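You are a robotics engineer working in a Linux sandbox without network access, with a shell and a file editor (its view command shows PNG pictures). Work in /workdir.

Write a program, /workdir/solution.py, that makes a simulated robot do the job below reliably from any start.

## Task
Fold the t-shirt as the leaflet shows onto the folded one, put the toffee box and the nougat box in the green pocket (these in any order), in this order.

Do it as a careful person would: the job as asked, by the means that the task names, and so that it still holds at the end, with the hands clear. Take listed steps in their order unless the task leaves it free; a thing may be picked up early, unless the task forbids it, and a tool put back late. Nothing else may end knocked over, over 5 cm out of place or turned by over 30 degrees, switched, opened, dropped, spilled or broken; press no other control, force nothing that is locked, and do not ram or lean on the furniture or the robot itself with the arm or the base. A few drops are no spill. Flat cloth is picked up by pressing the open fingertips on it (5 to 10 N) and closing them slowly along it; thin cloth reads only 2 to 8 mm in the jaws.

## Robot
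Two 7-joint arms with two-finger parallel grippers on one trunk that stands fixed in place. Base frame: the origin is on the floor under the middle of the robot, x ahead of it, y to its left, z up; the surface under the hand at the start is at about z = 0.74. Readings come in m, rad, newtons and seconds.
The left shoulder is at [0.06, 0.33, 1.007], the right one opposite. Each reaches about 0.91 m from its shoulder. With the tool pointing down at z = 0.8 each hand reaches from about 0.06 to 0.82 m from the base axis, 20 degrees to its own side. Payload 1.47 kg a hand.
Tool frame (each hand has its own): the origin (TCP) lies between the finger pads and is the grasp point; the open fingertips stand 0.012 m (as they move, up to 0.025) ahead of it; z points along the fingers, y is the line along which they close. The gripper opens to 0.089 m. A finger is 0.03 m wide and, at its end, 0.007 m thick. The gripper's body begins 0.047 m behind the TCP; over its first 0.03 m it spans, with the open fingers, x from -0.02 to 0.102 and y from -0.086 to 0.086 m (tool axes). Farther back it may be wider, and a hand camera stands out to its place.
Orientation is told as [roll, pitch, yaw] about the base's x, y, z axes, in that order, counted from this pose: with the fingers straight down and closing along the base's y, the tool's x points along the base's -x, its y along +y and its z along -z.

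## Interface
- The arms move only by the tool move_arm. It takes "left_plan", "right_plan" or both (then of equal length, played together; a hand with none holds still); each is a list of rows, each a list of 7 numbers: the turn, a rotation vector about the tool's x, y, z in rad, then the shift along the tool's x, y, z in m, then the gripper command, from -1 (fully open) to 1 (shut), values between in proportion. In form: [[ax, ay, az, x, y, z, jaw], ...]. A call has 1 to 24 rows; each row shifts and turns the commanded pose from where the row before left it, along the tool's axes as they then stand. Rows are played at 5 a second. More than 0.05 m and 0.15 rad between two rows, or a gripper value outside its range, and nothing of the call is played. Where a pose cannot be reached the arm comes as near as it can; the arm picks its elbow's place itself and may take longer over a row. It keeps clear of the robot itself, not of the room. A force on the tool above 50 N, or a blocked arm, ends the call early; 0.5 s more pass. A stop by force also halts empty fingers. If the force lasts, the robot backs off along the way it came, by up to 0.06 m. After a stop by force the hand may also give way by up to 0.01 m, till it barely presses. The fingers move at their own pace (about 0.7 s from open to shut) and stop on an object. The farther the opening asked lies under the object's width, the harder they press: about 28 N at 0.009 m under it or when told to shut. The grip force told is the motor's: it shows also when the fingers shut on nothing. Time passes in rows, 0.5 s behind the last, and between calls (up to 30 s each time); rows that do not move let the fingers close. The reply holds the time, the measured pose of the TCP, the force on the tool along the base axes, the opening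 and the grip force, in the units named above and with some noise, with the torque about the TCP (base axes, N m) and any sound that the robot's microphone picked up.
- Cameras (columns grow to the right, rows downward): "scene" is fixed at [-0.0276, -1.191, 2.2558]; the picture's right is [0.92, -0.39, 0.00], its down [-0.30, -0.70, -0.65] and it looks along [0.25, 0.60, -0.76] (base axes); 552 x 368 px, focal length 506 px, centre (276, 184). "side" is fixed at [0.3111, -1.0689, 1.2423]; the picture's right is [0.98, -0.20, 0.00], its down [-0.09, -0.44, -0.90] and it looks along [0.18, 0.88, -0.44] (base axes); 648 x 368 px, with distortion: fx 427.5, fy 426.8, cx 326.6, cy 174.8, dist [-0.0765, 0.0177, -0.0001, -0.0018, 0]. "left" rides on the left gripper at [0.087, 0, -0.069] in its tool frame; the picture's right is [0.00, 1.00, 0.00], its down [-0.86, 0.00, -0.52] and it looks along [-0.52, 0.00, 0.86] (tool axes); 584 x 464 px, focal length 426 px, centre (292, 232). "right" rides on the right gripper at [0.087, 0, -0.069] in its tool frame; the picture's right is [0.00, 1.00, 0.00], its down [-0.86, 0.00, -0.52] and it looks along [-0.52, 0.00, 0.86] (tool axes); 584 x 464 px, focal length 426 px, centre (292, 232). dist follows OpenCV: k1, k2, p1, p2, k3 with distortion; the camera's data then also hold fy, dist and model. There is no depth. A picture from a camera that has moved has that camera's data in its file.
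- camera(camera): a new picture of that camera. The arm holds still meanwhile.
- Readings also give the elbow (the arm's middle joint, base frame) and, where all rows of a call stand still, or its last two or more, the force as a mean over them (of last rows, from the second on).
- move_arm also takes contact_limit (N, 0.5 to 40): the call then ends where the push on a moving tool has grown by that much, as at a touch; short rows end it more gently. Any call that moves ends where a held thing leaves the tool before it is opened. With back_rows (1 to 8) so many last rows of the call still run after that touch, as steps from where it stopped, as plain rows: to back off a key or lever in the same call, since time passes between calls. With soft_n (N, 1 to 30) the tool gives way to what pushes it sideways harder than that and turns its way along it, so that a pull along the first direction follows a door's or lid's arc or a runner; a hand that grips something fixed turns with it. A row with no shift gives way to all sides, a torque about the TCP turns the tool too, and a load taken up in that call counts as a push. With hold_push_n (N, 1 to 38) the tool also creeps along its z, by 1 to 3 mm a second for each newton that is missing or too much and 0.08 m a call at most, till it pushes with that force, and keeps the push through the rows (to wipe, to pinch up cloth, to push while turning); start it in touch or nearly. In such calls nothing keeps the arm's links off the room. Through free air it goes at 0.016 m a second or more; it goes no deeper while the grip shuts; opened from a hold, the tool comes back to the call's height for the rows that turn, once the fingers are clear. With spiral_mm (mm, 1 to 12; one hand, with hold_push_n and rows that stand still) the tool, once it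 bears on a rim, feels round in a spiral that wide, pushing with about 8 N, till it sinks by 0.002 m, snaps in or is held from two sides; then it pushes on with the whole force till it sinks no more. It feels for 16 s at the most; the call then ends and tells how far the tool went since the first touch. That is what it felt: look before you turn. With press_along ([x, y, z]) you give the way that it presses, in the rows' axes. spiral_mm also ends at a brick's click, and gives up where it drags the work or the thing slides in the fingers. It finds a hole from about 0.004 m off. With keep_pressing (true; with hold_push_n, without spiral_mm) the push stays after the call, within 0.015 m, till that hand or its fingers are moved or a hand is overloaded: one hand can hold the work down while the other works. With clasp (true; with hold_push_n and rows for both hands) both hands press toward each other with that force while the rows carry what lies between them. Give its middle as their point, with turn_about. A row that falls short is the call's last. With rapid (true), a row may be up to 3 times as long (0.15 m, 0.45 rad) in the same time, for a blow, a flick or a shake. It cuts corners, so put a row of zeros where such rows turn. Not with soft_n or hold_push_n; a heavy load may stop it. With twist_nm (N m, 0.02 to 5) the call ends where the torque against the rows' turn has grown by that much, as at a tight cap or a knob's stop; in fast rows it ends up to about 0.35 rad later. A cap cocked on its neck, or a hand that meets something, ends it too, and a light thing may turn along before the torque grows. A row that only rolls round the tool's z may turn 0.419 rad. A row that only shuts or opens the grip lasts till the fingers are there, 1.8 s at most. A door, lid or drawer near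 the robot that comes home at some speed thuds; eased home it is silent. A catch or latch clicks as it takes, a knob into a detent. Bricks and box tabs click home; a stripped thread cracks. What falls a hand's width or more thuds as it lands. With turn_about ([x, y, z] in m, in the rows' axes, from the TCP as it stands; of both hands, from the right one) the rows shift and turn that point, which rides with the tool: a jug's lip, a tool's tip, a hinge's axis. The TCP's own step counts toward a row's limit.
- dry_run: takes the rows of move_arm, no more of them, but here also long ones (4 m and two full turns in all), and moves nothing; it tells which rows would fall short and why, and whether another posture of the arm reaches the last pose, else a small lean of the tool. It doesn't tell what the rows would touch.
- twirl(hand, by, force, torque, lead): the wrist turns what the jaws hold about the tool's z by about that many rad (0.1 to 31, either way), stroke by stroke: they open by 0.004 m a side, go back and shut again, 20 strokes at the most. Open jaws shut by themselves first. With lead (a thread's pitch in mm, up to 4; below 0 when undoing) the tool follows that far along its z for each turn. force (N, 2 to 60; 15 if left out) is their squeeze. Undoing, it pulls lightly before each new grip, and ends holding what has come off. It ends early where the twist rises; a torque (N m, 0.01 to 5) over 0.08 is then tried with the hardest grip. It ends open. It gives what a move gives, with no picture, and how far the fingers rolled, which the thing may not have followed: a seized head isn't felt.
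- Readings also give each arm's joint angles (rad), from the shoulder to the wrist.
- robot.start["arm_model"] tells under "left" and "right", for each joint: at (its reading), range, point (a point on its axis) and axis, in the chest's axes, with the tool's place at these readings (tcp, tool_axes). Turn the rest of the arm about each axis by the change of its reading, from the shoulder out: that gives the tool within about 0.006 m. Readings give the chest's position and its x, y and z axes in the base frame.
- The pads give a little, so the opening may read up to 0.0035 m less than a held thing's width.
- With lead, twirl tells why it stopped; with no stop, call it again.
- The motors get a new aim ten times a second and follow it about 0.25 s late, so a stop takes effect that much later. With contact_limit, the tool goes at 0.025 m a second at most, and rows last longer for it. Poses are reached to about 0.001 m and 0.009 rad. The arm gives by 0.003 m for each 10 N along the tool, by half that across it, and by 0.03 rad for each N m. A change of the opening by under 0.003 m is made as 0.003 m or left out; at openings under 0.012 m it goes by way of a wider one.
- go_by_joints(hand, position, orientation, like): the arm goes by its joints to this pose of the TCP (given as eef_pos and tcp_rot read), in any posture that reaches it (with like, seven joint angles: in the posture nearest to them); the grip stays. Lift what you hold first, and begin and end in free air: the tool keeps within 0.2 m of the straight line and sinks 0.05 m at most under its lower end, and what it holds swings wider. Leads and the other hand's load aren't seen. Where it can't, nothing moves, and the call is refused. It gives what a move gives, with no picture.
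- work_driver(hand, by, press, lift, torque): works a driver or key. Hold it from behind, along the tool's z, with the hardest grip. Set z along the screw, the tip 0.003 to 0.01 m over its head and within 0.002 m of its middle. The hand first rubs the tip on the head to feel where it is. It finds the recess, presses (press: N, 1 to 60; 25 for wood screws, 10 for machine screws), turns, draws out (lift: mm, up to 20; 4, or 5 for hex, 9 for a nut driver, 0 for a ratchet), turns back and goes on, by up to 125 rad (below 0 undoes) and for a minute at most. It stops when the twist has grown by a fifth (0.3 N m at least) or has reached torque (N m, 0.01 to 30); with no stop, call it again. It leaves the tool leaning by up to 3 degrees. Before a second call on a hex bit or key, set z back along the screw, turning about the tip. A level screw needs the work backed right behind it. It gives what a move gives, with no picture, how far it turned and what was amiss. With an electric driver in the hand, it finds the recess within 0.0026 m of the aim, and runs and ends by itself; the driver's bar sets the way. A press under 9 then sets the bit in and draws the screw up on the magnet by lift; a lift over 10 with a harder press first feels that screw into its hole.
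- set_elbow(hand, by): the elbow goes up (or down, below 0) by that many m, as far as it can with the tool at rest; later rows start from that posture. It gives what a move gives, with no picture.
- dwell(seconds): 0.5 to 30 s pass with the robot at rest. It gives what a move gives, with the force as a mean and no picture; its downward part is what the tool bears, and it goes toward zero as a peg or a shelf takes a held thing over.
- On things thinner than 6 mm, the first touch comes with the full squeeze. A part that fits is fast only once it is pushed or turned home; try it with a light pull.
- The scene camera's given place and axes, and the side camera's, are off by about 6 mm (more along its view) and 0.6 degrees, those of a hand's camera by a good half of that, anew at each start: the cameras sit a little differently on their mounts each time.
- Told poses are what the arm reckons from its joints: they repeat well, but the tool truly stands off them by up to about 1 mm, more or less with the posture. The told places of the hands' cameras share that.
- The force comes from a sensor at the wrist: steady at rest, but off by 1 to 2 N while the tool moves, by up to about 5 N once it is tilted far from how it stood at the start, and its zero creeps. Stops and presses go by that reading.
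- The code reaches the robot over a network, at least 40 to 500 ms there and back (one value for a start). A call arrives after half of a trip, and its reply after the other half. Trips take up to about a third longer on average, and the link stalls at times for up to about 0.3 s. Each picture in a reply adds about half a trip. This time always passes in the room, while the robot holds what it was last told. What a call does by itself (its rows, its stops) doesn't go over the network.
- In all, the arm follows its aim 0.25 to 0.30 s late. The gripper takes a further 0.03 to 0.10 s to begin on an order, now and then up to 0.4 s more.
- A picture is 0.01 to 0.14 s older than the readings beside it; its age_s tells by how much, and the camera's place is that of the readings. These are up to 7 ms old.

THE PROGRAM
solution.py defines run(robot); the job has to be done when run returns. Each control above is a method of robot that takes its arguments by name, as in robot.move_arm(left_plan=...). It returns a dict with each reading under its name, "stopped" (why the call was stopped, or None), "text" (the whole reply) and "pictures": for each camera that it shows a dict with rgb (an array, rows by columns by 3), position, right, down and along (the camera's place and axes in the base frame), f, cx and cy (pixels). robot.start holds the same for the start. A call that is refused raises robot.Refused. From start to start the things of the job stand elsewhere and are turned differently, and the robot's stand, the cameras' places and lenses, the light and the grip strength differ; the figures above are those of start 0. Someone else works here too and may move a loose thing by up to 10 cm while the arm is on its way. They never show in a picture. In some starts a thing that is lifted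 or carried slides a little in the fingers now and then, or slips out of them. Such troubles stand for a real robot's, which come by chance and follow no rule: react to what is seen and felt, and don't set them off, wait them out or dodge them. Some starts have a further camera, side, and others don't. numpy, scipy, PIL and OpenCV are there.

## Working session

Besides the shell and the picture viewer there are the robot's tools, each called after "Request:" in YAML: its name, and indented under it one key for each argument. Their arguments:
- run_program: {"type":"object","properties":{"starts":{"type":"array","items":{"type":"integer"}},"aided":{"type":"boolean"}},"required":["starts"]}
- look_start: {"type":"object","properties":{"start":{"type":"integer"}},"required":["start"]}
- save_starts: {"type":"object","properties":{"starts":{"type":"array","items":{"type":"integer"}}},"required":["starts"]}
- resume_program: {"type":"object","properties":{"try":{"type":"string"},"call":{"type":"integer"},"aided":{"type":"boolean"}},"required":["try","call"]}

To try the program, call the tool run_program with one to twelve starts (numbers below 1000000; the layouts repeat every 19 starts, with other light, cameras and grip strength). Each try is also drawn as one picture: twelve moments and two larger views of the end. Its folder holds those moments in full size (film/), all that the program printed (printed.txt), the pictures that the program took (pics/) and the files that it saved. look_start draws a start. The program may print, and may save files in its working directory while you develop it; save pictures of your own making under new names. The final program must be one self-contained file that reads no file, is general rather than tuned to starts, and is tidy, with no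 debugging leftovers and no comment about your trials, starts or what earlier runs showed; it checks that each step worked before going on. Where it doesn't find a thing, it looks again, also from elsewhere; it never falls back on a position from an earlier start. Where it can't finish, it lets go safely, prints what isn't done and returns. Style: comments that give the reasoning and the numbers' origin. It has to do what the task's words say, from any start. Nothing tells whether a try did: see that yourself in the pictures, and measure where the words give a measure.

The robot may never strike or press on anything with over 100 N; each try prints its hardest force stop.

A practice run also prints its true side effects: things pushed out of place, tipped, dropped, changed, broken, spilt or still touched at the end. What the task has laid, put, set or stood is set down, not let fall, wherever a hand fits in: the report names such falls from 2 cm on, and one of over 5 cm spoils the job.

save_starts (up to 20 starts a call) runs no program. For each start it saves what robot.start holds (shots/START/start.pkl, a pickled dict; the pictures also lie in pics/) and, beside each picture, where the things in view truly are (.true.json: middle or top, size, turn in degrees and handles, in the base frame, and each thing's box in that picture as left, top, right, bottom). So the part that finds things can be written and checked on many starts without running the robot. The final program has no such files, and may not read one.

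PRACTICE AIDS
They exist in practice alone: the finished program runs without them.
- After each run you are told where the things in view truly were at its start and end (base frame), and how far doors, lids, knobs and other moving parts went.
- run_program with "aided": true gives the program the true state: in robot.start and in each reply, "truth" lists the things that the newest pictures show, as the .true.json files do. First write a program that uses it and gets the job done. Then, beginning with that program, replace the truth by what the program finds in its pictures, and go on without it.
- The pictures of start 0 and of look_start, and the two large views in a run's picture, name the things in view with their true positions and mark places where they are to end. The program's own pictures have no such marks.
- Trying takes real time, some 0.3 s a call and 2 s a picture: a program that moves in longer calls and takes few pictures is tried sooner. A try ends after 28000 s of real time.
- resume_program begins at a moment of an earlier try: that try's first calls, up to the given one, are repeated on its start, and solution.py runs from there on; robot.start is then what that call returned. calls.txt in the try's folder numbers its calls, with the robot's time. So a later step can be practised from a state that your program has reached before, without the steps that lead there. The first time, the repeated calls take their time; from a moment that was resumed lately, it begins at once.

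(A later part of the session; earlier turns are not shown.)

```bash
cd /workdir && cat src/a_core.py
```

```text
"""Fold the t-shirt onto the folded one, then put the two sweet boxes into the green pocket.

The shirt is folded as the leaflet shows: face down, sides in, hem to collar, front up. Before each
step a hand camera measures it afresh, and its outline tells whether the step before has worked.
Lengths are in m and angles in degrees, in the base frame unless told otherwise.
"""
import cv2
import numpy as np
from scipy.spatial.transform import Rotation

HANDS = ('left', 'right')
SIDE = {'left': 1, 'right': -1}
TABLE = 0.74


class Trouble(Exception):
    """A step did not go as planned."""


def unit(angle):
    return np.array([np.cos(np.radians(angle)), np.sin(np.radians(angle))])


def nearest_angle(angle, wanted):
    """Of the two directions of a line, the one nearer to the wanted angle."""
    return wanted + (angle - wanted + 90) % 180 - 90


# ---------------------------------------------------------------------------------------- the arms
# A pose is (place of the fingertips, tool axes as columns, opening); None keeps the present value.

TIP = 0.025                         # fingertips ahead of the TCP
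OPEN = 0.089
HIGH = TABLE + 0.26                 # fingertips well above everything but the leaflet
DOWN = np.diag([-1., 1., -1.])      # tool axes at roll = pitch = yaw = 0
# By the arm model the elbow spans 0.65 when straight and about 0.17 when folded to its stop.
NEAREST, FARTHEST = 0.19, 0.625


def shoulder(hand):
    return np.array([0.06, 0.33 * SIDE[hand], 1.007])


def away(hand, place):
    """The level direction from the shoulder to this place."""
    way = np.array(place[:2]) - shoulder(hand)[:2]
    return way / np.linalg.norm(way)


def attitude(yaw=0., lean=(0, 0)):
    """Tool axes at this yaw, with the fingers slanted toward +x and +y by lean."""
    slant = Rotation.from_rotvec(np.radians([lean[1], -lean[0], 0.]))
    return (slant * Rotation.from_euler('z', yaw, degrees=True)).as_matrix() @ DOWN


def stretch(hand, tip, axes):
    """What the elbow must span. The wrist lies 0.272 behind the tips and 0.076 aside (arm model)."""
    wrist = tip - 0.272 * axes[:, 2] - shoulder(hand)
    along = wrist @ axes[:, 2]
    return np.hypot(np.linalg.norm(wrist - along * axes[:, 2]) - 0.076, along)


def beyond_reach(hand, tip, axes):
    span = stretch(hand, tip, axes)
    return max(NEAREST - span, span - FARTHEST, 0)


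def pose(hand, xy, z, yaw, lean=(0, 0), gap=0., toward=None):
    """The pose with the lowest fingertip corner at height z, slanted further only if reach asks for it.

    That further slant goes along the line from the shoulder, or along toward if this is given.
    """
    tip, axes = np.array([xy[0], xy[1], z], float), attitude(yaw, lean)
    pivot = np.cross(axes[:, 2], tip - shoulder(hand) if toward is None else [*toward, 0])
    pivot *= (1 if stretch(hand, tip, axes) > 0.4 else -1) / np.linalg.norm(pivot)
    tried = Rotation.from_rotvec(np.radians(np.arange(61))[:, None] * pivot).as_matrix() @ axes
    axes = min(tried, key=lambda slanted: beyond_reach(hand, tip, slanted))
    tip[2] += 0.015 * abs(axes[2, 0]) + gap / 2 * abs(axes[2, 1])       # a finger is 0.03 wide
    return tip, axes, gap


class Arms:
    """Turns poses in the base frame into the relative rows that the robot takes."""

    def __init__(self, robot):
        self.robot = robot
        self.reading = robot.start
        self.aim = {hand: (*self.measured(hand), self.gap(hand)) for hand in HANDS}

    def measured(self, hand):
        axes = Rotation.from_euler('xyz', self.reading[hand + '_tcp_rot']).as_matrix() @ DOWN
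        return np.array(self.reading[hand + '_eef_pos']) + TIP * axes[:, 2], axes

    def gap(self, hand):
        return self.reading[hand + '_finger_gap']

    def force(self, hand):
        return np.array(self.reading[hand + '_force'])

    def picture(self, camera):
        reply = self.robot.camera(camera=camera)
        self.truth = reply.get('truth')  #DBG
        return reply['pictures'][camera]

    def shifted(self, hand, by, gap=None):
        return self.aim[hand][0] + by, None, gap

    def stages(self, keys, step):
        """Cuts the straight ways between key poses into steps that fit into a row each."""
        now = {hand: self.aim[hand] for hand in keys[0]}
        stages = []
        for key in keys:
            goal = {h: tuple(old if new is None else new for old, new in zip(now[h], key[h])) for h in now}
            spin = {h: Rotation.from_matrix(goal[h][1] @ now[h][1].T).as_rotvec() for h in now}
            turn = max(np.linalg.norm(spin[h]) for h in now)
            way = max(np.linalg.norm(goal[h][0] - now[h][0]) for h in now) + TIP * turn
            count = max(1, int(np.ceil(max(way / step, turn / 0.145))))
            for share in np.arange(1, count + 1) / count:
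                stages.append({h: (now[h][0] + share * (goal[h][0] - now[h][0]),
                                   Rotation.from_rotvec(share * spin[h]).as_matrix() @ now[h][1],
                                   goal[h][2]) for h in now})
            now = goal
        return stages

    def play(self, stages, options):
        """One call of move_arm. Tells whether the hands got there."""
        plans = {hand + '_plan': [] for hand in stages[0]}
        for stage in stages:
            for hand, (tip, axes, gap) in stage.items():
                old_tip, old_axes, _ = self.aim[hand]
                shift = (tip - TIP * axes[:, 2]) - (old_tip - TIP * old_axes[:, 2])
                row = [*Rotation.from_matrix(old_axes.T @ axes).as_rotvec(), *(old_axes.T @ shift),
                       np.clip(1 - 2 * gap / OPEN, -1, 1)]
                plans[hand + '_plan'].append([float(value) for value in row])
                self.aim[hand] = (tip, axes, gap)
        self.reading = self.robot.move_arm(**plans, **options)
        show(self, stages[0])  #DBG
        arrived = True
        for hand in stages[0]:
            # Rows count from the pose that the robot has been told, so the aim here must follow that.
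            tip, axes, gap = self.aim[hand]
            real_tip, real_axes = self.measured(hand)
            off = np.linalg.norm(real_tip - tip)
            if 'hold_push_n' in options and not self.reading['stopped']:
                way = axes @ options.get('press_along', [0, 0, 1])
                give = 0.0003 * self.force(hand)                        # 3 mm for each 10 N
                self.aim[hand] = (tip + way * (way @ (real_tip - tip - give)), axes, gap)
            elif off > 0.012 or self.reading['stopped']:
                self.aim[hand] = (real_tip, real_axes, gap)
                arrived = False
            elif off > 0.002 and np.linalg.norm(self.force(hand)) < 2.5:
                self.aim[hand] = (real_tip, axes, gap)
        return arrived

    def move(self, *keys, step=0.048, may_stop=False, **options):
        """Takes the hands through the key poses ({hand: pose} each), at most step in a row."""
        stages = self.stages(keys, step)
        while stages:
            played, stages = stages[:24], stages[24:]
            arrived = self.play(played, options)
            if not arrived and not self.reading['stopped']:
                # With a nearly straight wrist the arm can lag; a second go lets it find its posture.
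                arrived = self.play(self.stages(played[-1:], min(step, 0.02))[:24], options)
            if not arrived:
                if may_stop:
                    return
                raise Trouble('the arm was ' + (self.reading['stopped'] or 'short of its aim'))

    def press(self, hand, force, *keys):
        """Moves through the poses while the fingertips push straight down with this force."""
        down = [float(value) for value in self.aim[hand][1].T @ [0, 0, -1]]
        self.move(*({hand: key} for key in keys), hold_push_n=force, press_along=down)

    def unwind(self, hand, xy, yaw):
        """Goes by the joints to an upright pose, in the posture that is farthest from the joints' stops."""
        joints = [0.3, 0., 0., 2.1, 0., 1.3, 0.4 + SIDE[hand] * float(np.radians(yaw - 180))]
        self.reading = self.robot.go_by_joints(hand=hand, position=[float(xy[0]), float(xy[1]), HIGH + TIP],
                                               orientation=[0., 0., float(np.radians(yaw))], like=joints)
        self.aim[hand] = (*self.measured(hand), self.aim[hand][2])
        show(self, [hand])  #DBG

    def get_ready(self, left_yaw, right_yaw):
        """Both hands up and apart, turned as the next step needs them."""
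        places = {'left': (0.42, max(self.aim['left'][0][1], 0.25)), 'right': (0.40, -0.3)}
        self.move({hand: (np.array([*places[hand], HIGH]), None, OPEN) for hand in HANDS}, may_stop=True)
        self.unwind('right', places['right'], right_yaw)
        self.unwind('left', (0.42, 0.25), left_yaw)

    def let_go(self):
        """After a mishap: lowers what a hand may hold, opens, and rises clear of it."""
        holding = [hand for hand in HANDS if self.aim[hand][2] == 0 and self.gap(hand) > 0.001]
        if holding:
            self.move({hand: self.shifted(hand, [0, 0, TABLE - self.aim[hand][0][2]]) for hand in holding},
                      contact_limit=4, may_stop=True)
        self.move({hand: (None, None, max(self.gap(hand) + 0.01, 0.03)) for hand in HANDS}, may_stop=True)
        for hand in HANDS:
            tip, axes, _ = self.aim[hand]
            if tip[2] < TABLE + 0.15:
                # Back along the fingers and up: that frees them, and bends an outstretched arm.
                self.move({hand: self.shifted(hand, -0.05 * axes[:, 2])}, may_stop=True)
                self.move({hand: self.shifted(hand, [0, 0, 0.12] - 0.06 * np.append(away(hand, tip), 0))}, may_stop=True)
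```

```bash
cd /workdir && cat src/b_vision.py src/dbg.py
```

```text
# ------------------------------------------------------------------------------------------ seeing
# All things lie flat at known heights, so a picture can be redrawn as a map with 1 mm cells.

CELL = 0.001
GRID_X = np.arange(0.10, 1.00, CELL)
GRID_Y = np.arange(-0.80, 0.75, CELL)


def from_above(picture, z):
    """The colours of the level plane at height z, and which cells of it the picture shows."""
    place = picture['position']
    offset = [GRID_X[:, None] - place[0], GRID_Y[None, :] - place[1], z - place[2]]
    depth, right, down = (sum(o * a for o, a in zip(offset, picture[axis])) for axis in ('along', 'right', 'down'))
    ahead = depth > 0.02
    depth = np.where(ahead, depth, 1)
    col = (picture['cx'] + picture['f'] * right / depth - 0.5).astype(np.float32)
    row = (picture['cy'] + picture['f'] * down / depth - 0.5).astype(np.float32)
    height, width = picture['rgb'].shape[:2]
    fingers = (row > 0.64 * height) & (np.abs(col - width / 2) > 0.225 * width)     # open, in the lower corners
    seen = ahead & (col > 1) & (col < width - 2) & (row > 1) & (row < height - 2) & ~fingers
    smooth = cv2.GaussianBlur(np.asarray(picture['rgb'], np.float32), (0, 0), 0.7)
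    return cv2.remap(smooth, col, row, cv2.INTER_LINEAR), seen


def mosaic(pictures, z):
    """One map from several pictures; the later ones go on top."""
    rgb, seen = from_above(pictures[-1], z)
    for picture in pictures[-2::-1]:
        more_rgb, more_seen = from_above(picture, z)
        rgb = np.where(seen[..., None], rgb, more_rgb)
        seen |= more_seen
    return rgb, seen


# Colours are judged by ratios, which shadows and exposure leave alone.

def is_red(rgb):
    """The cloth reads 0.3 and more on this scale, the beige tray about 0.05, the table below 0."""
    return (rgb[..., 0] - rgb[..., 1]) / (rgb[..., 0] + rgb[..., 1] + 10) > 0.15


def greenness(rgb):
    return (rgb[..., 1] - (rgb[..., 0] + rgb[..., 2]) / 2) / (rgb.sum(-1) + 10)


def yellowness(rgb):
    return (rgb[..., 0] - rgb[..., 2]) / (rgb.sum(-1) + 10)


def cells(mask):
    i, j = np.nonzero(mask)
    return np.stack([GRID_X[i], GRID_Y[j]], 1)


def grown(mask, by):
    size = 2 * round(by / CELL) + 1
    return cv2.dilate(mask.astype(np.uint8), np.ones((size, size), np.uint8)) > 0


def patches(mask, seen, least_area):
    """The connected parts of a mask, with specks dropped and holes (print, logo) filled."""
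    mask = cv2.morphologyEx((mask & seen).astype(np.uint8), cv2.MORPH_OPEN, np.ones((3, 3), np.uint8))
    unseen = grown(~seen, 0.003)
    found = []
    for contour in cv2.findContours(mask, cv2.RETR_EXTERNAL, cv2.CHAIN_APPROX_NONE)[0]:
        if cv2.contourArea(contour) * CELL ** 2 > least_area:
            filled = cv2.drawContours(np.zeros_like(mask), [contour], 0, 1, -1) > 0
            found.append(Patch(filled, cells(filled & unseen)))
    return found


class Patch:
    """A thing's outline, measured in axes of its own: a along u (ahead) and b along v (to the left)."""

    def __init__(self, mask, cut):
        self.mask = mask
        self.cut = cut                  # where the outline runs out of the picture
        self.points = cells(mask)
        self.area = len(self.points) * CELL ** 2
        centre, sides, angle = cv2.minAreaRect(self.points.astype(np.float32))
        self.centre, self.long, self.short = np.array(centre), max(sides), min(sides)
        self.long_angle = angle if sides[0] >= sides[1] else angle + 90
        self.turn_to(self.long_angle)

    def turn_to(self, angle):
        self.angle = angle
        self.u, self.v = unit(angle), unit(angle + 90)
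        self.a, self.b = self.points @ self.u, self.points @ self.v

    def world(self, a, b):
        return a * self.u + b * self.v

    def outline(self, side, low, high):
        """The 'left', 'right', 'near' or 'far' border between low and high, every 4 mm."""
        along, across = (self.a, self.b) if side in HANDS else (self.b, self.a)
        sign = 1 if side in ('left', 'far') else -1
        inside = (along >= low) & (along < high)
        if inside.sum() < 20:
            raise Trouble('the cloth has not the expected outline')
        slot = ((along[inside] - low) / 0.004).astype(int)
        outermost = np.full(slot.max() + 1, -np.inf)
        np.maximum.at(outermost, slot, sign * across[inside])
        there = np.nonzero(np.isfinite(outermost))[0]
        return low + 0.004 * (there + 0.5), sign * outermost[there]

    def edge(self, side, low, high):
        return float(np.median(self.outline(side, low, high)[1]))

    def align(self, guess, sides, start, end):
        """Turns the axes along the straight stretch of these sides, counted from the near end."""
        self.turn_to(guess)
        for _ in range(2):
            slopes = []
            for side in sides:
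                along, across = self.outline(side, self.a.min() + start, self.a.min() + end)
                half = len(along) // 2
                slopes.append(np.median((across[-half:] - across[:half]) / (along[-half:] - along[:half])))
            self.turn_to(self.angle + np.degrees(np.arctan(np.mean(slopes))))
        self.near, self.far = self.a.min(), self.a.max()
        self.left, self.right = (self.edge(side, self.near + start, self.near + end) for side in HANDS)
        self.middle = (self.left + self.right) / 2
        return self


def look_down(arms, hand, xy, height, yaw=180):
    """A picture from this height above xy.

    The camera looks 31 degrees off the fingers, so they are slanted by about as much; it then sits
    0.125 above their tips and 0.03 ahead.
    """
    ahead = unit(yaw - 180)
    arms.move({hand: pose(hand, np.array(xy) - 0.05 * ahead, TABLE + height - 0.135, yaw, 28 * ahead, OPEN)}, may_stop=True)
    return arms.picture(hand)


def find_cloth(arms, xy, height, thickness, least_area=0.02):
    """The red cloth nearest to xy. The right hand looks on from other places till it has seen all of it."""
    xy = np.array(xy, float)
    elsewhere = [xy + step for step in ((-0.12, 0.15), (0.12, 0.1), (0.1, -0.15), (-0.1, -0.15))]
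    pictures, view = [], xy
    for _ in range(6):
        pictures.append(look_down(arms, 'right', np.clip(view, (0.3, -0.6), (0.72, 0.2)), height))
        rgb, seen = mosaic(pictures, TABLE + thickness)
        found = [patch for patch in patches(is_red(rgb), seen, least_area) if np.linalg.norm(patch.centre - xy) < 0.27]
        if found:
            cloth = min(found, key=lambda patch: np.linalg.norm(patch.centre - xy))
            if not len(cloth.cut):
                cloth.logo = cloth.mask & ~is_red(rgb)
                cloth.picture = pictures[-1]  #DBG
                return cloth
            view = (cloth.centre + cloth.cut[np.argmax(np.linalg.norm(cloth.cut - view, axis=1))]) / 2
        elif elsewhere:
            view = elsewhere.pop(0)
    raise Trouble('the red cloth is not in view')


def check_still_there(arms, cloth, thickness):
    """From just above the cloth: someone may have moved it since it was measured."""
    picture = arms.picture('right')
    rgb, seen = from_above(picture, TABLE + thickness / 2)
    seen &= np.hypot(GRID_X[:, None] - picture['position'][0], GRID_Y[None, :] - picture['position'][1]) < 0.16
    margin = 0.012 + thickness      # the camera's own error, and what a slanted view adds
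    gained = is_red(rgb) & ~grown(cloth.mask, margin)
    lost = (rgb[..., 1] > 1.1 * rgb[..., 0] + 10) & ~grown(~cloth.mask | cloth.logo, margin)
    log('still', ((gained & seen).sum(), (lost & seen).sum()))  #DBG
    if ((gained | lost) & seen).sum() * CELL ** 2 > 0.0004:
        raise Trouble('the shirt has been moved')


import sys
def log(*a):
    with open('log.txt', 'a') as f: print(*a, file=f)
np.set_printoptions(precision=3, suppress=True, linewidth=200)
MODEL = {}
def links(h, q):
    m = MODEL[h]; R = np.eye(3); t = np.zeros(3); P = []
    for a, p, ax, qq in zip(m['at'], m['point'], m['axis'], q):
        p = np.array(p); P.append(R @ p + t); ax = np.array(ax); ax = ax / np.linalg.norm(ax)
        Q = Rotation.from_rotvec(ax * (qq - a)).as_matrix(); t = R @ (p - Q @ p) + t; R = R @ Q
    return np.array(P) + [0, 0, 1.007]
def blobs(g, h):
    P = links(h, g.reading[h + '_joint angles']); tip, R = g.measured(h); p = tip - TIP * R[:, 2]; out = []
    ch = [P[0] - [0, 0, .26], P[0], P[2], P[3], P[4], p - .247 * R[:, 2], p - .08 * R[:, 2]]
    for a, b in zip(ch, ch[1:]): out += [[*(a + (b - a) * t), .055] for t in np.linspace(0, 1, 8)]
    out += [[*(p + R @ v), .025] for v in ([.087, 0, -.069], [0, .05, -.05], [0, -.05, -.05], [0, 0, 0])]
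    return np.array(out)
def clearance(g):
    if not MODEL:
        if 'arm_model' not in g.robot.start: return ''
        MODEL.update(g.robot.start['arm_model'])
    A, B = blobs(g, 'left'), blobs(g, 'right')
    D = np.linalg.norm(A[:, None, :3] - B[None, :, :3], axis=2) - A[:, None, 3] - B[None, :, 3]
    i, j = np.unravel_index(D.argmin(), D.shape)
    return 'clear %.3f (%d,%d)' % (D.min(), i // 8, j // 8)
def show(g, hs):
    r = g.reading; f = sys._getframe(2); tag = []
    while f and len(tag) < 2:
        if f.f_code.co_name not in ('move', 'press', 'play', '<module>'): tag.append('%s:%d' % (f.f_code.co_name, f.f_lineno))
        f = f.f_back
    for h in hs:
        log('<'.join(tag), h[0], 't', r['time'], g.measured(h)[0], 'err', np.round((g.measured(h)[0] - g.aim[h][0]) * 1000), 'F', r[h + '_force'], 'gap', r[h + '_finger_gap'], r[h + '_gripper_force'], clearance(g), 'ez', round(r[h + '_elbow'][2], 2), 'q', np.round(r[h + '_joint angles'], 1), (r['stopped'] or '')[:90])
    extra = [l for l in r['text'].split('\n') if not l.startswith(('time', 'left', 'right', 'chest'))]
    if extra: log('   TEXT', extra)
def tr(g, tag, name='red t-shirt'):
    t = next((t for t in (getattr(g, 'truth', None) or []) if t['name'] == name), None)
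    if t and 'own_corners' in t: log('TRUTH', tag, 'top', t['top_z'], 'mid', t['centre'], np.array(t['own_corners']).ravel(), t['neck'])
    elif t: log('TRUTH', tag, t)
def snap(g, tag, picture):
    import json
    cv2.imwrite('snap_%s.png' % tag, np.asarray(picture['rgb'])[..., ::-1])
    json.dump({k: np.asarray(picture[k]).tolist() for k in ('position', 'right', 'down', 'along', 'f', 'cx', 'cy')}, open('snap_%s.json' % tag, 'w'))
def trb(g):
    log('TRUTH boxes', [(t['name'][:6], t['centre'], t['yaw']) for t in (getattr(g, 'truth', None) or []) if 'box' in t['name']])
```

```bash
cd /workdir && cat src/c_steps.py
```

```text
# --------------------------------------------------------------------------------------- the shirt

LENGTH, BODY, SLEEVE = 0.44, 0.333, 0.26    # hem to collar, width of the body, middle to sleeve tip
WIDTH = 0.18                                # of the folded shirt, by the leaflet
YAW = {'left': 0, 'right': 180}             # the fingers close along y, the cameras stand clear of each other
CORNER = 0.066                              # from the folded shirt's middle to a grip at one of its ends
STILL = (None, None, None)


def pinch(arms, grips, creep=None):
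    """Both hands press their open fingertips on the cloth and close them slowly along it.

    With creep, each hand moves that way meanwhile, so that its leading finger stays where it is.
    """
    arms.move(*({hand: (tip + [0, 0, above], axes, gap) for hand, (tip, axes, gap) in grips.items()}
                for above in (0.035, 0.012, 0.)))
    arms.move(*[dict.fromkeys(HANDS, STILL)] * 3, hold_push_n=7)
    # 5 mm a row; the jaws take openings under 0.012 by way of a wider one, so the rest goes in one.
    gap = grips['left'][2]
    openings = [*np.linspace(gap, 0.014, int(np.ceil((gap - 0.014) / 0.005)) + 1)[1:], 0.]
    creep = creep or dict.fromkeys(HANDS, (0, 0))
    arms.move(*({hand: arms.shifted(hand, np.append(creep[hand], 0) * (gap - max(opening, 0.011)) / 2, opening)
                 for hand in HANDS} for opening in openings), hold_push_n=7)
    check_held(arms)


def check_held(arms):
    """Shut on nothing the jaws read 0; cloth reads 2 mm or more."""
    if min(arms.gap(hand) for hand in HANDS) < 0.001:
        raise Trouble('a hand has no hold on the cloth')


def hover_over(arms, grips, cloth, thickness):
    """Brings the hands above a far (left) and a near (right) grip; the right stays out of the left arm's way."""
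    arms.move({'left': (grips['left'][0] + [0, 0, 0.08], *grips['left'][1:]),
               'right': (grips['right'][0] + [0.03, -0.07, 0.08], *grips['right'][1:])})
    check_still_there(arms, cloth, thickness)


def park_left(arms, yaw):
    arms.move({'left': pose('left', (0.42, 0.33), 0.98, yaw, gap=0.04)})


def face_down(arms, shirt):
    """Leaflet step 1, and the first side of step 2. Returns where the shirt then lies.

    Both hands pinch up a ridge along the left fold line and lift the shirt by it. Laid down toward
    the right, it comes to lie face down, with the side beyond the ridge folded in on top.
    """
    shirt.align((shirt.long_angle + 45) % 90 - 45, HANDS, 0.03, 0.22)
    gap = 0.052
    line = shirt.middle + WIDTH / 2 + 0.007         # the bend of the fold takes up 7 mm
    hem, top = (shirt.edge(side, line - 0.015, line + 0.015) for side in ('near', 'far'))
    log('shirt', shirt.angle, shirt.world(hem, shirt.middle), 'width', shirt.left - shirt.right, 'top', top - hem)  #DBG
    spot = {'left': top - 0.021, 'right': hem + 0.017}
    grips = {hand: pose(hand, shirt.world(spot[hand], line), TABLE + 0.004, YAW[hand] + shirt.angle,
                        gap=gap, toward=shirt.u) for hand in HANDS}
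    hover_over(arms, grips, shirt, 0.004)
    pinch(arms, grips)

    def ridge(y, height, lean=0, lag=0, twist=0, opening=0.):
        """Up high, the right hand leans aside and lags, so that the left forearm can pass it."""
        z = TABLE + 0.004 + height
        return {'left': pose('left', (x + spot['left'] - hem, y), z, twist, gap=opening),
                'right': pose('right', (x + spot['right'] - hem, y - lag), z, 180, (0, lean), opening)}

    # It is laid a little to the right of where it lay: the boxes are on the left, the tray on the right.
    x, y = shirt.world(hem, shirt.middle)
    goal = float(np.clip(-0.03 + 0.7 * max(x - 0.25, 0), y - 0.065, y - 0.04))
    hang = line - shirt.b.min() - gap / 2
    start, end = y + WIDTH / 2, goal - WIDTH / 2 + gap / 2
    touch = end + hang + 0.04                       # 0.04 to spare: the last of the way pulls it smooth
    arms.move(ridge(start, 0.03), ridge(start - 0.02, 0.08, 10), ridge(start - 0.04, 0.2, 30),
              ridge(start - 0.02, hang + 0.03, 45, 0.03, 10), ridge(touch + 0.02, hang + 0.03, 55, 0.07, 20), step=0.04)
    arms.move(ridge(touch, hang, 55, 0.06, 18), ridge(touch - 0.10, hang - 0.09, 48, 0.03, 8),
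              ridge(touch - 0.20, hang - 0.18, 38), ridge(end + 0.06, 0.04, 10), ridge(end + 0.03, 0.015, 5),
              ridge(end, 0.01), step=0.03)
    arms.move(*(ridge(end - on, height, opening=0.03) for on, height in ((0, 0.01), (0.025, 0.015), (0.035, 0.08))))
    park_left(arms, 10)
    return np.array([x + LENGTH / 2, goal + 0.06])


def second_side(arms, shirt):
    """The rest of leaflet step 2: sleeve tip and hem corner swing over the second fold line."""
    shirt.align(0., ('right',), 0.05, 0.38)
    side = shirt.edge('left', shirt.near + 0.015, shirt.near + 0.05)
    hem = shirt.edge('near', side - 0.04, side - 0.01)
    cuff = shirt.b.max()
    cuff_along = float(np.median(shirt.a[shirt.b > cuff - 0.004]))
    log('half', shirt.angle, shirt.world(hem, shirt.right), 'side', side - shirt.right, 'cuff', cuff - shirt.right, cuff_along - hem)  #DBG
    sgap, sbite, down, yaw0, yaw1, short, low, sweep = V['sleeve']
    gap = {'left': sgap, 'right': 0.038}
    spot = {'left': (cuff_along - 0.005 - down * 0.866, cuff - sbite + sgap / 2 - down * 0.5), 'right': (hem + 0.014, side - 0.030 + 0.019)}
    line = shirt.right + 0.019 + WIDTH

    def hands(angle, further=0., lift=0., opening=None, **options):
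        share = angle / 180
        key = {}
        for hand, (a, b) in spot.items():
            radius = b - line
            across = line + radius * unit(angle)[0] + (short if hand == 'left' else -0.014) * share - further * (sweep if hand == 'left' else 0.035)
            height = 0.8 * radius * unit(angle)[1] + (low if hand == 'left' else 0.014) * share + lift
            yaw = YAW[hand] + shirt.angle + (yaw0 + (yaw1 - yaw0) * share if hand == 'left' else 0)
            key[hand] = pose(hand, shirt.world(a, across), TABLE + 0.004 + height, yaw, 15 * share * (hand == 'right') * shirt.v, opening[hand] if opening else 0., **options)
        return key

    grips = hands(0, opening=gap, toward=shirt.u)
    hover_over(arms, grips, shirt, 0.008)
    pinch(arms, grips)
    arms.move(*(hands(angle) for angle in (25, 50, 70, 90, 110, 130, 150, 165, 180)), step=0.03)
    wide = {'left': 0.035, 'right': 0.03}
    arms.move(hands(180, 0, 0, wide), hands(180, 1, 0, wide), step=0.02)
    arms.move(hands(180, 1, 0.08, wide))
    park_left(arms, 10)
    return shirt.world(hem + LENGTH / 2, line - WIDTH / 2)


def at_an_end(cloth, along, height, lean, gap=0.):
    """Both hands near the corners of an end of the strip or packet, their fingers closing along it.

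    The cameras point outward, and the hands lean 4 degrees apart so that the wrists clear each other.
    """
    return {hand: pose(hand, cloth.world(a, cloth.middle + SIDE[hand] * CORNER), TABLE + 0.004 + height,
                       SIDE[hand] * 270 + cloth.angle, lean * cloth.u - SIDE[hand] * 4 * cloth.v, gap)
            for hand, a in zip(HANDS, np.broadcast_to(along, 2))}


def leave_an_end(arms, cloth):
    arms.move({'left': pose('left', (0.42, 0.35), HIGH, 180, gap=0.04),
               'right': pose('right', (0.45, cloth.centre[1] - 0.1), 0.95, 135, gap=0.04)})


def hem_to_collar(arms, strip):
    """Leaflet step 3: both hands take the hem near its corners and lay it on the collar."""
    strip.align(0., HANDS, 0.05, 0.38)
    gap, bite = 0.032, 0.024
    hem = np.array([strip.edge('near', b - 0.015, b + 0.015) for b in (strip.middle + CORNER, strip.middle - CORNER)])
    log('strip', strip.angle, strip.world(strip.near, strip.middle), 'widths', [round(strip.edge('left', strip.near + t, strip.near + t + .04) - strip.edge('right', strip.near + t, strip.near + t + .04), 3) for t in (.02, .12, .22, .3, .37)], 'max %.3f len %.3f' % (np.ptp(strip.b), strip.far - strip.near))  #DBG

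    def hands(a, height, lean=0, opening=0.):
        return at_an_end(strip, hem + a, height, lean, opening)

    arms.get_ready(270, 90)
    arms.move(hands(0.14, 0.19, 0, gap), hands(bite - gap / 2, 0.08, 8, gap))
    check_still_there(arms, strip, 0.012)
    pinch(arms, hands(bite - gap / 2, 0.002, 8, gap))
    # Rising as far as they advance, and sinking likewise, the hands neither drag the rest nor leave slack.
    end = strip.far - hem.mean() - bite - 0.015
    arms.move(hands(0.025, 0.035), hands(0.09, 0.12), hands(0.18, 0.195), step=0.035)
    arms.move(hands(end - 0.14, 0.17), hands(end - 0.07, 0.11, 5), hands(end - 0.025, 0.06, 12), hands(end, 0.02, 20), step=0.025)
    # The pinch leaves the hem curled back; the rear fingers brush it flat as they go on. Leaning back
    # keeps the grippers off the leaflet, which stands right behind the collar.
    arms.move(hands(end, 0.018, 20, 0.04), hands(end + 0.06, 0.018, 20, 0.04), step=0.015)
    arms.move(hands(end + 0.02, 0.10, 10, 0.04))
    leave_an_end(arms, strip)
    return strip.world(strip.far - LENGTH / 4, strip.middle)


def slide(arms, start, goal, yaw, turn):
    """Open fingertips, pressed on with 4 N, take all layers of the packet along over the table."""
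    def at(share, height=0.):
        return pose('right', start + share * (goal - start), TABLE + 0.008 + height, yaw + share * turn, gap=0.07)

    tip, axes, gap = at(0, 0.12)
    arms.move({'right': (tip, attitude((yaw + 180) / 2), gap)}, *({'right': at(0, height)} for height in (0.05, 0.02, 0)))
    arms.press('right', 4, STILL, STILL, STILL, STILL)
    height = arms.aim['right'][0][2] - at(0)[0][2]
    arms.press('right', 4, at(0.5, height), at(1, height))
    arms.move({'right': arms.shifted('right', [0, 0, 0.06])}, may_stop=True)    # leaving the cloth may count as a loss
    arms.move({'right': pose('right', goal, 0.9, (yaw + turn + 180) / 2, gap=0.07)})


def turn_round(arms, packet, by):
    """Turns the packet on the table. Rolled over toward the robot, it must start with its collar that way."""
    start = packet.world((packet.near + packet.far) / 2, packet.middle)
    goal = np.array([min(start[0], 0.48), start[1]])
    if beyond_reach('right', np.array([*start, TABLE]), DOWN):
        # Too far for an upright hand: a slanted one first draws it near, fingers side by side.
        outward = away('right', start)
        halfway = start - 0.15 * outward
        slide(arms, start, halfway, 180 + np.degrees(np.arctan2(outward[1], outward[0])), 0)
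        return halfway, 0
    turn = by * 1.05                                # the cloth twists, and lags the fingers by a twentieth
    slide(arms, start, goal, 180 - turn / 2, turn)
    return goal, by


def front_up(arms, packet, table_edge):
    """Leaflet step 4: taken by its fold, the packet is rolled over toward the robot.

    Hanging free, the hem's flaps would spring open. So the hands stay low, and the bend that runs
    through the packet keeps them shut.
    """
    gap, bite, high = V['flip']
    grip = packet.edge('far', packet.middle - 0.07, packet.middle + 0.07) - bite + gap / 2
    arms.get_ready(270, 90)
    arms.move(at_an_end(packet, grip - 0.08, 0.19, 0, gap), at_an_end(packet, grip, 0.08, -10, gap))
    check_still_there(arms, packet, 0.03)
    pinch(arms, at_an_end(packet, grip, 0.002, -10, gap))
    # The fold travels twice the packet's length, so first the packet is drawn away to make room.
    start = max(grip + 0.01, (table_edge + LENGTH - packet.middle * packet.v[0]) / packet.u[0])

    def hands(way, height, lean, opening=0.):
        return at_an_end(packet, start - way, height, lean, opening)

    arms.move(at_an_end(packet, grip + 0.005, 0.01, 0), hands(0, 0.01, 10), step=0.03)
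    arms.move(hands(0.02, 0.04, 10), hands(0.08, 0.75 * high, 5), hands(0.18, high, 5), hands(0.26, high, 10),
              hands(0.33, 0.7 * high, 15), hands(0.39, 0.04, 20), hands(0.43, 0.012, 20), step=0.03)
    arms.move(hands(0.43, 0.012, 20, 0.04), hands(0.45, 0.03, 15, 0.04), step=0.015)
    arms.move(hands(0.42, 0.11, 5, 0.04))
    leave_an_end(arms, packet)
    return packet.world(start - 0.35, packet.middle)


def onto_pile(arms, packet, pile):
    """Carries the packet by its sides, near the shoulders, and lays it on the pile with its fold first."""
    gap, bite, shoulder_in, scoop, right_lean = V['fin']
    length = packet.far - packet.near
    grip = packet.far - shoulder_in
    edges = {hand: packet.edge(hand, grip - 0.015, grip + 0.015) - packet.middle for hand in HANDS}

    def hands(frame, a, z, lean, inset, opening=0., shift=0., which=HANDS):
        return {hand: (np.array([*(frame.world(a, frame.middle + edges[hand] - SIDE[hand] * inset) + shift), z]),
                       attitude(180 + frame.angle, -SIDE[hand] * lean[hand] * frame.v), opening) for hand in which}

    # Slanted inward, the outer fingers stay on the table and scoop up the lower half too.
    scooping = dict.fromkeys(HANDS, scoop)
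    low = TABLE + 0.004 + gap / 2 * np.sin(np.radians(scoop))
    arms.get_ready(180, 180)
    arms.move(hands(packet, grip, 0.95, scooping, -0.06, gap), hands(packet, grip, low + 0.08, scooping, bite - gap / 2, gap))
    check_still_there(arms, packet, 0.03)
    pinch(arms, hands(packet, grip, low, scooping, bite - gap / 2, gap), {hand: -SIDE[hand] * packet.v for hand in HANDS})
    inset = np.mean([SIDE[hand] * (packet.middle + edges[hand] - arms.measured(hand)[0][:2] @ packet.v) for hand in HANDS]) - 0.002

    # The left arm reaches over the tray only with a flat hand. If 50 degrees won't do, the packet is laid
    # short, and the right hand draws it the rest of the way, along the line through its middle.
    top = TABLE + 0.025
    end = (pile.near + pile.far) / 2 + length / 2 - shoulder_in + 0.005
    draw = (length / 2 - shoulder_in) * pile.u + (edges['right'] + inset) * pile.v
    draw /= np.linalg.norm(draw)
    choices = [({'left': slant, 'right': right_lean}, -short * draw) for short in np.arange(0, 0.1, 0.005) for slant in (35, 40, 45, 50)]
    lean, shift = min(choices, key=lambda choice: max(
        stretch('left', *hands(pile, end, top + 0.025, choice[0], inset, 0., choice[1])['left'][:2]), FARTHEST - 0.01))
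    log('lay', round(inset, 3), lean, shift)  #DBG

    hang = length - shoulder_in
    arms.move(hands(packet, grip - 0.005, TABLE + 0.04, dict.fromkeys(HANDS, 30), inset),
              hands(packet, grip - 0.01, TABLE + hang + 0.05, lean, inset), step=0.03)
    snap(arms, 'lifted', arms.picture('right')); tr(arms, 'lifted')  #DBG
    check_held(arms)

    def over(back, height):
        return hands(pile, end - back, top + height, lean, inset, 0., shift)

    arms.move(over(hang - 0.04, hang + 0.025), step=0.03)
    check_held(arms)
    arms.move(over(hang - 0.045, hang - 0.015), over(0.04, 0.07), over(0.012, 0.04), over(0, 0.024), step=0.02)
    for hand, place in (('left', shift), ('right', 0.)):
        # The lower finger slips out from under the edge, and stays above the tray's rim.
        arms.move(*(hands(pile, end, top + height, lean, reach, opening, place, [hand]) for height, reach, opening in (
            (0.024, inset, 0.), (0.024, inset, 0.026), (0.024, inset, 0.026), (0.032, -0.02, 0.026))), step=0.012)
        arms.move(hands(pile, end, top + 0.1, lean, -0.04, 0.026, place, [hand]))
    arms.move({'left': arms.shifted('left', [-0.03, 0.3, 0.1])})
    arms.move({'left': pose('left', (0.42, 0.4), HIGH, 180, gap=OPEN)}, may_stop=True)


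def align_packet(packet, expected=0.):
    packet.align(nearest_angle(packet.long_angle, expected), HANDS, 0.03, 0.17)
    log('packet', round(packet.angle, 1), packet.world((packet.near + packet.far) / 2, packet.middle), 'w %.3f maxw %.3f maxl %.3f' % (packet.left - packet.right, np.ptp(packet.b), np.ptp(packet.a)), 'logo', cells(packet.logo).mean(0) if packet.logo.sum() > 2000 else None)  #DBG
    return packet


def fold_shirt(arms):
    """Looks at the shirt and does the step that its outline calls for, till it lies on the pile."""
    steps = ((2 * SLEEVE, face_down), (SLEEVE + WIDTH / 2, second_side), (WIDTH, hem_to_collar))
    where, height, thickness = np.array([0.48, 0.]), 0.6, 0.003
    collar = 0.                                     # where the collar points
    table_edge = None
    mishaps = 0
    for _ in range(14):
        cloth = find_cloth(arms, where, height, thickness)
        where = cloth.centre
        table_edge = table_edge or cloth.points[:, 0].min()        # the table reaches at least to the hem
        try:
            if cloth.long < 0.3 and cloth.logo.sum() * CELL ** 2 > 0.004:
                tr(arms, 'flipped'); snap(arms, 'flipped', cloth.picture)  #DBG
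                pile = align_packet(find_cloth(arms, (0.42, -0.45), 0.5, 0.02))
                onto_pile(arms, align_packet(cloth), pile)
                return pile
            if cloth.long < 0.3:
                packet = align_packet(cloth, collar)
                by = (180 - packet.angle + 90) % 360 - 90
                tr(arms, 'packet'); snap(arms, 'packet' if abs(by) > 15 else 'turned', cloth.picture)  #DBG
                if abs(by) > 15:
                    where, turned = turn_round(arms, packet, by)
                    collar = packet.angle + turned
                else:
                    where = front_up(arms, align_packet(packet), table_edge)
                continue
            cloth.turn_to((cloth.long_angle + 45) % 90 - 45)
            span, step = min(steps, key=lambda entry: abs(entry[0] - np.ptp(cloth.b)))
            tr(arms, step.__name__); snap(arms, step.__name__, cloth.picture)  #DBG
            if abs(span - np.ptp(cloth.b)) > 0.06 or abs(LENGTH - np.ptp(cloth.a)) > 0.05:
                break
            where = step(arms, cloth)
            height, thickness = (0.46, 0.013) if step is hem_to_collar else (0.55, 0.005)
        except Trouble as trouble:
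            log('MISHAP', trouble)  #DBG
            mishaps += 1
            if mishaps > 3:
                raise
            arms.let_go()
            arms.get_ready(10, 180)
    raise Trouble('the shirt lies in a shape that no step of the leaflet starts from')
```

```bash
cd /workdir && cat src/d_boxes.py
```

```text
# --------------------------------------------------------------------------------------- the boxes

POCKET = (0.24, 0.068)      # inner length and width
GRIP = TABLE + 0.007        # fingertips on a box: both boxes are about 0.02 high
CARRY = GRIP + 0.046        # the box clears the tray's rim (0.028) by 0.018, and stays under 0.05 above the table
RELAY = (0.48, 0.02)        # where the shirt has left the table free, and both arms reach


def find_pocket(arms, pile):
    """The pocket's dark green floor. The mean of two views from opposite sides is free of the camera's offset."""
    where = pile.centre + 0.18 * pile.u
    views = []
    for yaw in (90, 270):
        arms.move({'right': pose('right', where - 0.05 * pile.u, HIGH, 180, gap=OPEN)}, may_stop=True)
        for height in (0.33, 0.5):
            picture = look_down(arms, 'right', where, height, yaw)
            rgb, seen = from_above(picture, TABLE + 0.004)
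            # Its floor has a greenness of 0.10 to 0.13, the table one of 0.03 to 0.045.
            found = [patch for patch in patches(greenness(rgb) > 0.075, seen, 0.008) if not len(patch.cut)
                     and abs(patch.long - POCKET[0]) < 0.04 and abs(patch.short - POCKET[1]) < 0.02]
            snap(arms, 'pocket%d' % yaw, picture); log('pocket', [(p.centre, p.long, p.short, p.angle) for p in found]); tr(arms, 'pocket', 'green pocket')  #DBG
            if found:
                views.append(found[0])
                where = found[0].centre
                break
    if not views:
        raise Trouble('the green pocket is not in view')
    arms.move({'right': pose('right', where - 0.1 * pile.u, HIGH, 180, gap=OPEN)}, may_stop=True)
    pocket = views[0]
    pocket.centre = np.mean([view.centre for view in views], 0)
    pocket.turn_to(np.mean([nearest_angle(view.long_angle, 90) for view in views]))
    return pocket


def boxes_in(picture, pocket):
    """Box-sized things in the picture: white is less green than the table by 0.05 or more, yellow yellower by 0.2."""
    rgb, seen = from_above(picture, TABLE + 0.015)
    green, yellow = greenness(rgb), yellowness(rgb)
    along, across = (np.add.outer((GRID_X - pocket.centre[0]) * axis[0], (GRID_Y - pocket.centre[1]) * axis[1])
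                     for axis in (pocket.u, pocket.v))
    in_tray = (np.abs(along) < POCKET[0] / 2 + 0.015) & (across > -POCKET[1] / 2) & (across < 0.32)
    table = seen & ~in_tray
    table &= np.abs(green - np.percentile(green[table], 80)) < 0.025
    other = (green < np.median(green[table]) - 0.028) | (yellow > np.median(yellow[table]) + 0.08)
    other &= ~(in_tray & (across > POCKET[1] / 2 - 0.006))                      # the tray's part with the shirts
    other = cv2.morphologyEx(other.astype(np.uint8), cv2.MORPH_CLOSE, np.ones((3, 3), np.uint8))
    other = cv2.morphologyEx(other, cv2.MORPH_OPEN, cv2.getStructuringElement(cv2.MORPH_ELLIPSE, (15, 15))) > 0     # the rims go
    # The boxes measure 0.07 x 0.036 and 0.08 x 0.032; their sides add to that in a slanted view.
    return [box for box in patches(other, seen, 0.001) if not len(box.cut)
            and 0.06 < box.long < 0.11 and 0.017 < box.short < 0.06 and box.area > 0.7 * box.long * box.short]


def lies_in(box, pocket):
    """The allowance is for the camera's offset and the rim, which joins a box that touches it."""
    offsets = box.points - pocket.centre
    return np.abs(offsets @ pocket.u).max() < POCKET[0] / 2 + 0.012 and np.abs(offsets @ pocket.v).max() < POCKET[1] / 2 + 0.012


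def make_room(arms, hand):
    """Takes the other hand out of this one's way."""
    other = 'right' if hand == 'left' else 'left'
    place = (0.42, 0.5 * SIDE[other])
    if np.linalg.norm(arms.aim[other][0] - [*place, HIGH]) > 0.02:
        arms.move({other: (np.array([*place, HIGH]), None, OPEN)}, may_stop=True)
        arms.unwind(other, place, 180)


def find_box(arms, pocket, last_seen=None):
    """A box outside the pocket, searched for from one place after another."""
    views = [(0.46, 0.3), (0.64, 0.3), (0.33, 0.3), (0.46, 0.), (0.64, 0.), (0.33, 0.), (0.46, 0.55), (0.5, -0.25)]
    for xy in views if last_seen is None else [np.clip(last_seen, (0.33, -0.6), (0.7, 0.6)), *views]:
        hand = 'left' if xy[1] > 0.1 else 'right'
        make_room(arms, hand)
        found = [box for box in boxes_in(look_down(arms, hand, xy, 0.5), pocket) if not lies_in(box, pocket)]
        log('survey', xy, [(b.centre, round(b.long, 3), round(b.short, 3)) for b in found])  #DBG
        if found:
            return min(found, key=lambda box: box.centre[1])
    raise Trouble('a box is not in view')


def box_slant(hand, box):
    """The least slant (along the box, across it) with which the hand reaches it; across would tip it."""
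    slants = sorted(((along, across) for along in range(-40, 41, 5) for across in range(-20, 21, 5)),
                    key=lambda slant: abs(slant[0]) + 3 * abs(slant[1]))
    return min(slants, key=lambda slant: max(
        beyond_reach(hand, np.array([*box.centre, z]), attitude(box.angle, slant[0] * box.u + slant[1] * box.v))
        for z in (GRIP, GRIP + 0.12)))


def holds_box(arms, hand):
    return 0.015 < arms.gap(hand) < 0.045


def take_box(arms, hand, box, pocket):
    """Grips the box across its width and lifts it. Returns the hand's yaw and its slant along the box."""
    make_room(arms, hand)
    for _ in range(4):
        box.turn_to(nearest_angle(box.long_angle, 180))
        along, across = box_slant(hand, box)
        axes = attitude(box.angle, along * box.u + across * box.v)
        arms.move(*({hand: (np.array([*box.centre, GRIP + above]), axes, OPEN)} for above in (0.12, 0.07)))
        # Someone may have moved it while the arm was on its way.
        picture = arms.picture(hand)
        found = [other for other in boxes_in(picture, pocket) if not lies_in(other, pocket)]
        log('hover', hand, box.centre, box.angle, along, across, [(b.centre, round(b.long, 3), round(b.short, 3), round(b.angle)) for b in found]); trb(arms)  #DBG
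        if not found:
            raise Trouble('the box is no longer there')
        before, box = box, min(found, key=lambda other: np.linalg.norm(other.centre - box.centre))
        box.turn_to(nearest_angle(box.long_angle, before.angle))
        if np.linalg.norm(box.centre - before.centre) < 0.012 and abs(box.angle - before.angle) < 6:
            break
    else:
        raise Trouble('the box does not stay in one place')
    axes = attitude(box.angle, along * box.u + across * box.v)
    gap = 0.066
    low = GRIP + 0.015 * abs(axes[2, 0]) + gap / 2 * abs(axes[2, 1])
    arms.move({hand: (np.array([*box.centre, low + 0.03]), axes, gap)})
    arms.move({hand: (np.array([*box.centre, low]), axes, gap)}, step=0.01, contact_limit=5, may_stop=True)
    if arms.aim[hand][0][2] > low + 0.005 and np.linalg.norm(box.centre - pocket.centre) > 0.18:
        raise Trouble('a finger came down on the box')          # by the tray, it may well be the rim that it meets
    arms.move({hand: (None, None, 0.04)}, {hand: (None, None, 0.)})
    if not holds_box(arms, hand):
        raise Trouble('the grip missed the box')
    arms.move({hand: arms.shifted(hand, [0, 0, CARRY - GRIP])}, step=0.025)
    return box.angle, along


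def holding_level(xy, z, yaw, along):
    """The pose that holds a box level which was gripped with this slant along it."""
    axes = attitude(yaw, along * unit(yaw))
    return np.array([*xy, z + 0.015 * abs(axes[2, 0])]), axes, 0.


def set_down(arms, hand, floor):
    """Lowers the box till it touches, opens just enough to free it, and rises."""
    if not holds_box(arms, hand):
        raise Trouble('the box has slipped out')
    start = arms.aim[hand][0][2]
    way = CARRY - GRIP - (floor - TABLE)
    arms.move({hand: arms.shifted(hand, [0, 0, -way - 0.003])}, step=0.008, contact_limit=3, may_stop=True)
    log('set down', hand, 'short by %.4f' % (way - start + arms.measured(hand)[0][2]), (arms.reading['stopped'] or '')[:70])  #DBG
    arms.move({hand: (None, None, arms.gap(hand) + 0.009)})        # the pads read up to 0.0035 under the width
    arms.move({hand: arms.shifted(hand, [0, 0, 0.04])}, step=0.02, may_stop=True)
    arms.move({hand: arms.shifted(hand, [0, 0, 0.08])}, may_stop=True)


def stowed_boxes(arms, pocket):
    make_room(arms, 'right')
    picture = look_down(arms, 'right', pocket.centre, 0.4)
    found = [box for box in boxes_in(picture, pocket) if lies_in(box, pocket)]
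    snap(arms, 'stowed', picture); log('stowed', [((b.centre - pocket.centre) @ pocket.u, (b.centre - pocket.centre) @ pocket.v, b.long, b.short) for b in found]); trb(arms)  #DBG
    return found


def free_place(pocket, stowed):
    """The middle of the pocket's right half, or of the longer stretch that a box in it leaves free."""
    if not stowed:
        return pocket.centre - 0.058 * pocket.u
    taken = (stowed[0].points - pocket.centre) @ pocket.u
    low, high = max((-POCKET[0] / 2, taken.min()), (taken.max(), POCKET[0] / 2), key=lambda ends: ends[1] - ends[0])
    return pocket.centre + (low + high) / 2 * pocket.u


def stow_boxes(arms, pile):
    """One box after the other. What the right arm can't reach, the left one first sets down nearer."""
    pocket = find_pocket(arms, pile)
    stowed, last_seen = [], None
    for _ in range(12):
        box = find_box(arms, pocket, last_seen)
        hand = 'right' if stretch('right', np.array([*box.centre, GRIP]), DOWN) < FARTHEST - 0.04 else 'left'
        try:
            yaw, along = take_box(arms, hand, box, pocket)
            if hand == 'left':
                arms.move({hand: holding_level(RELAY, CARRY, yaw, along)}, step=0.035)
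                set_down(arms, hand, TABLE)
            else:
                entry = pocket.centre + 0.2 * pocket.u              # it comes in over the pocket's left end
                arms.move({hand: holding_level((entry + box.centre) / 2, CARRY, (yaw + pocket.angle) / 2, along)},
                          *({hand: holding_level(xy, CARRY, pocket.angle, along)} for xy in (entry, free_place(pocket, stowed))), step=0.035)
                set_down(arms, hand, TABLE + 0.004)
            last_seen = arms.aim[hand][0][:2]
        except Trouble as trouble:
            log('MISHAP', trouble)  #DBG
            last_seen = arms.aim[hand][0][:2]
            arms.let_go()
        if np.linalg.norm(last_seen - pocket.centre) < 0.25:
            before, stowed = len(stowed), stowed_boxes(arms, pocket)
            if len(stowed) == 2:
                return
            if len(stowed) > before:
                last_seen = None
    raise Trouble('a box would not go into the pocket')


def run(robot):
    global V  #DBG
    V = VARIANTS[layout(robot)]; log('variant', V)  #DBG
    arms = Arms(robot)
    try:
        arms.get_ready(10, 180)
        pile = fold_shirt(arms)
        top = align_packet(find_cloth(arms, pile.centre, 0.48, 0.04)); tr(arms, 'final'); snap(arms, 'final', top.picture)  #DBG
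        stow_boxes(arms, pile)
    except (Trouble, robot.Refused) as trouble:
        print(str(trouble)[:80]); log('TROUBLE', trouble)
```

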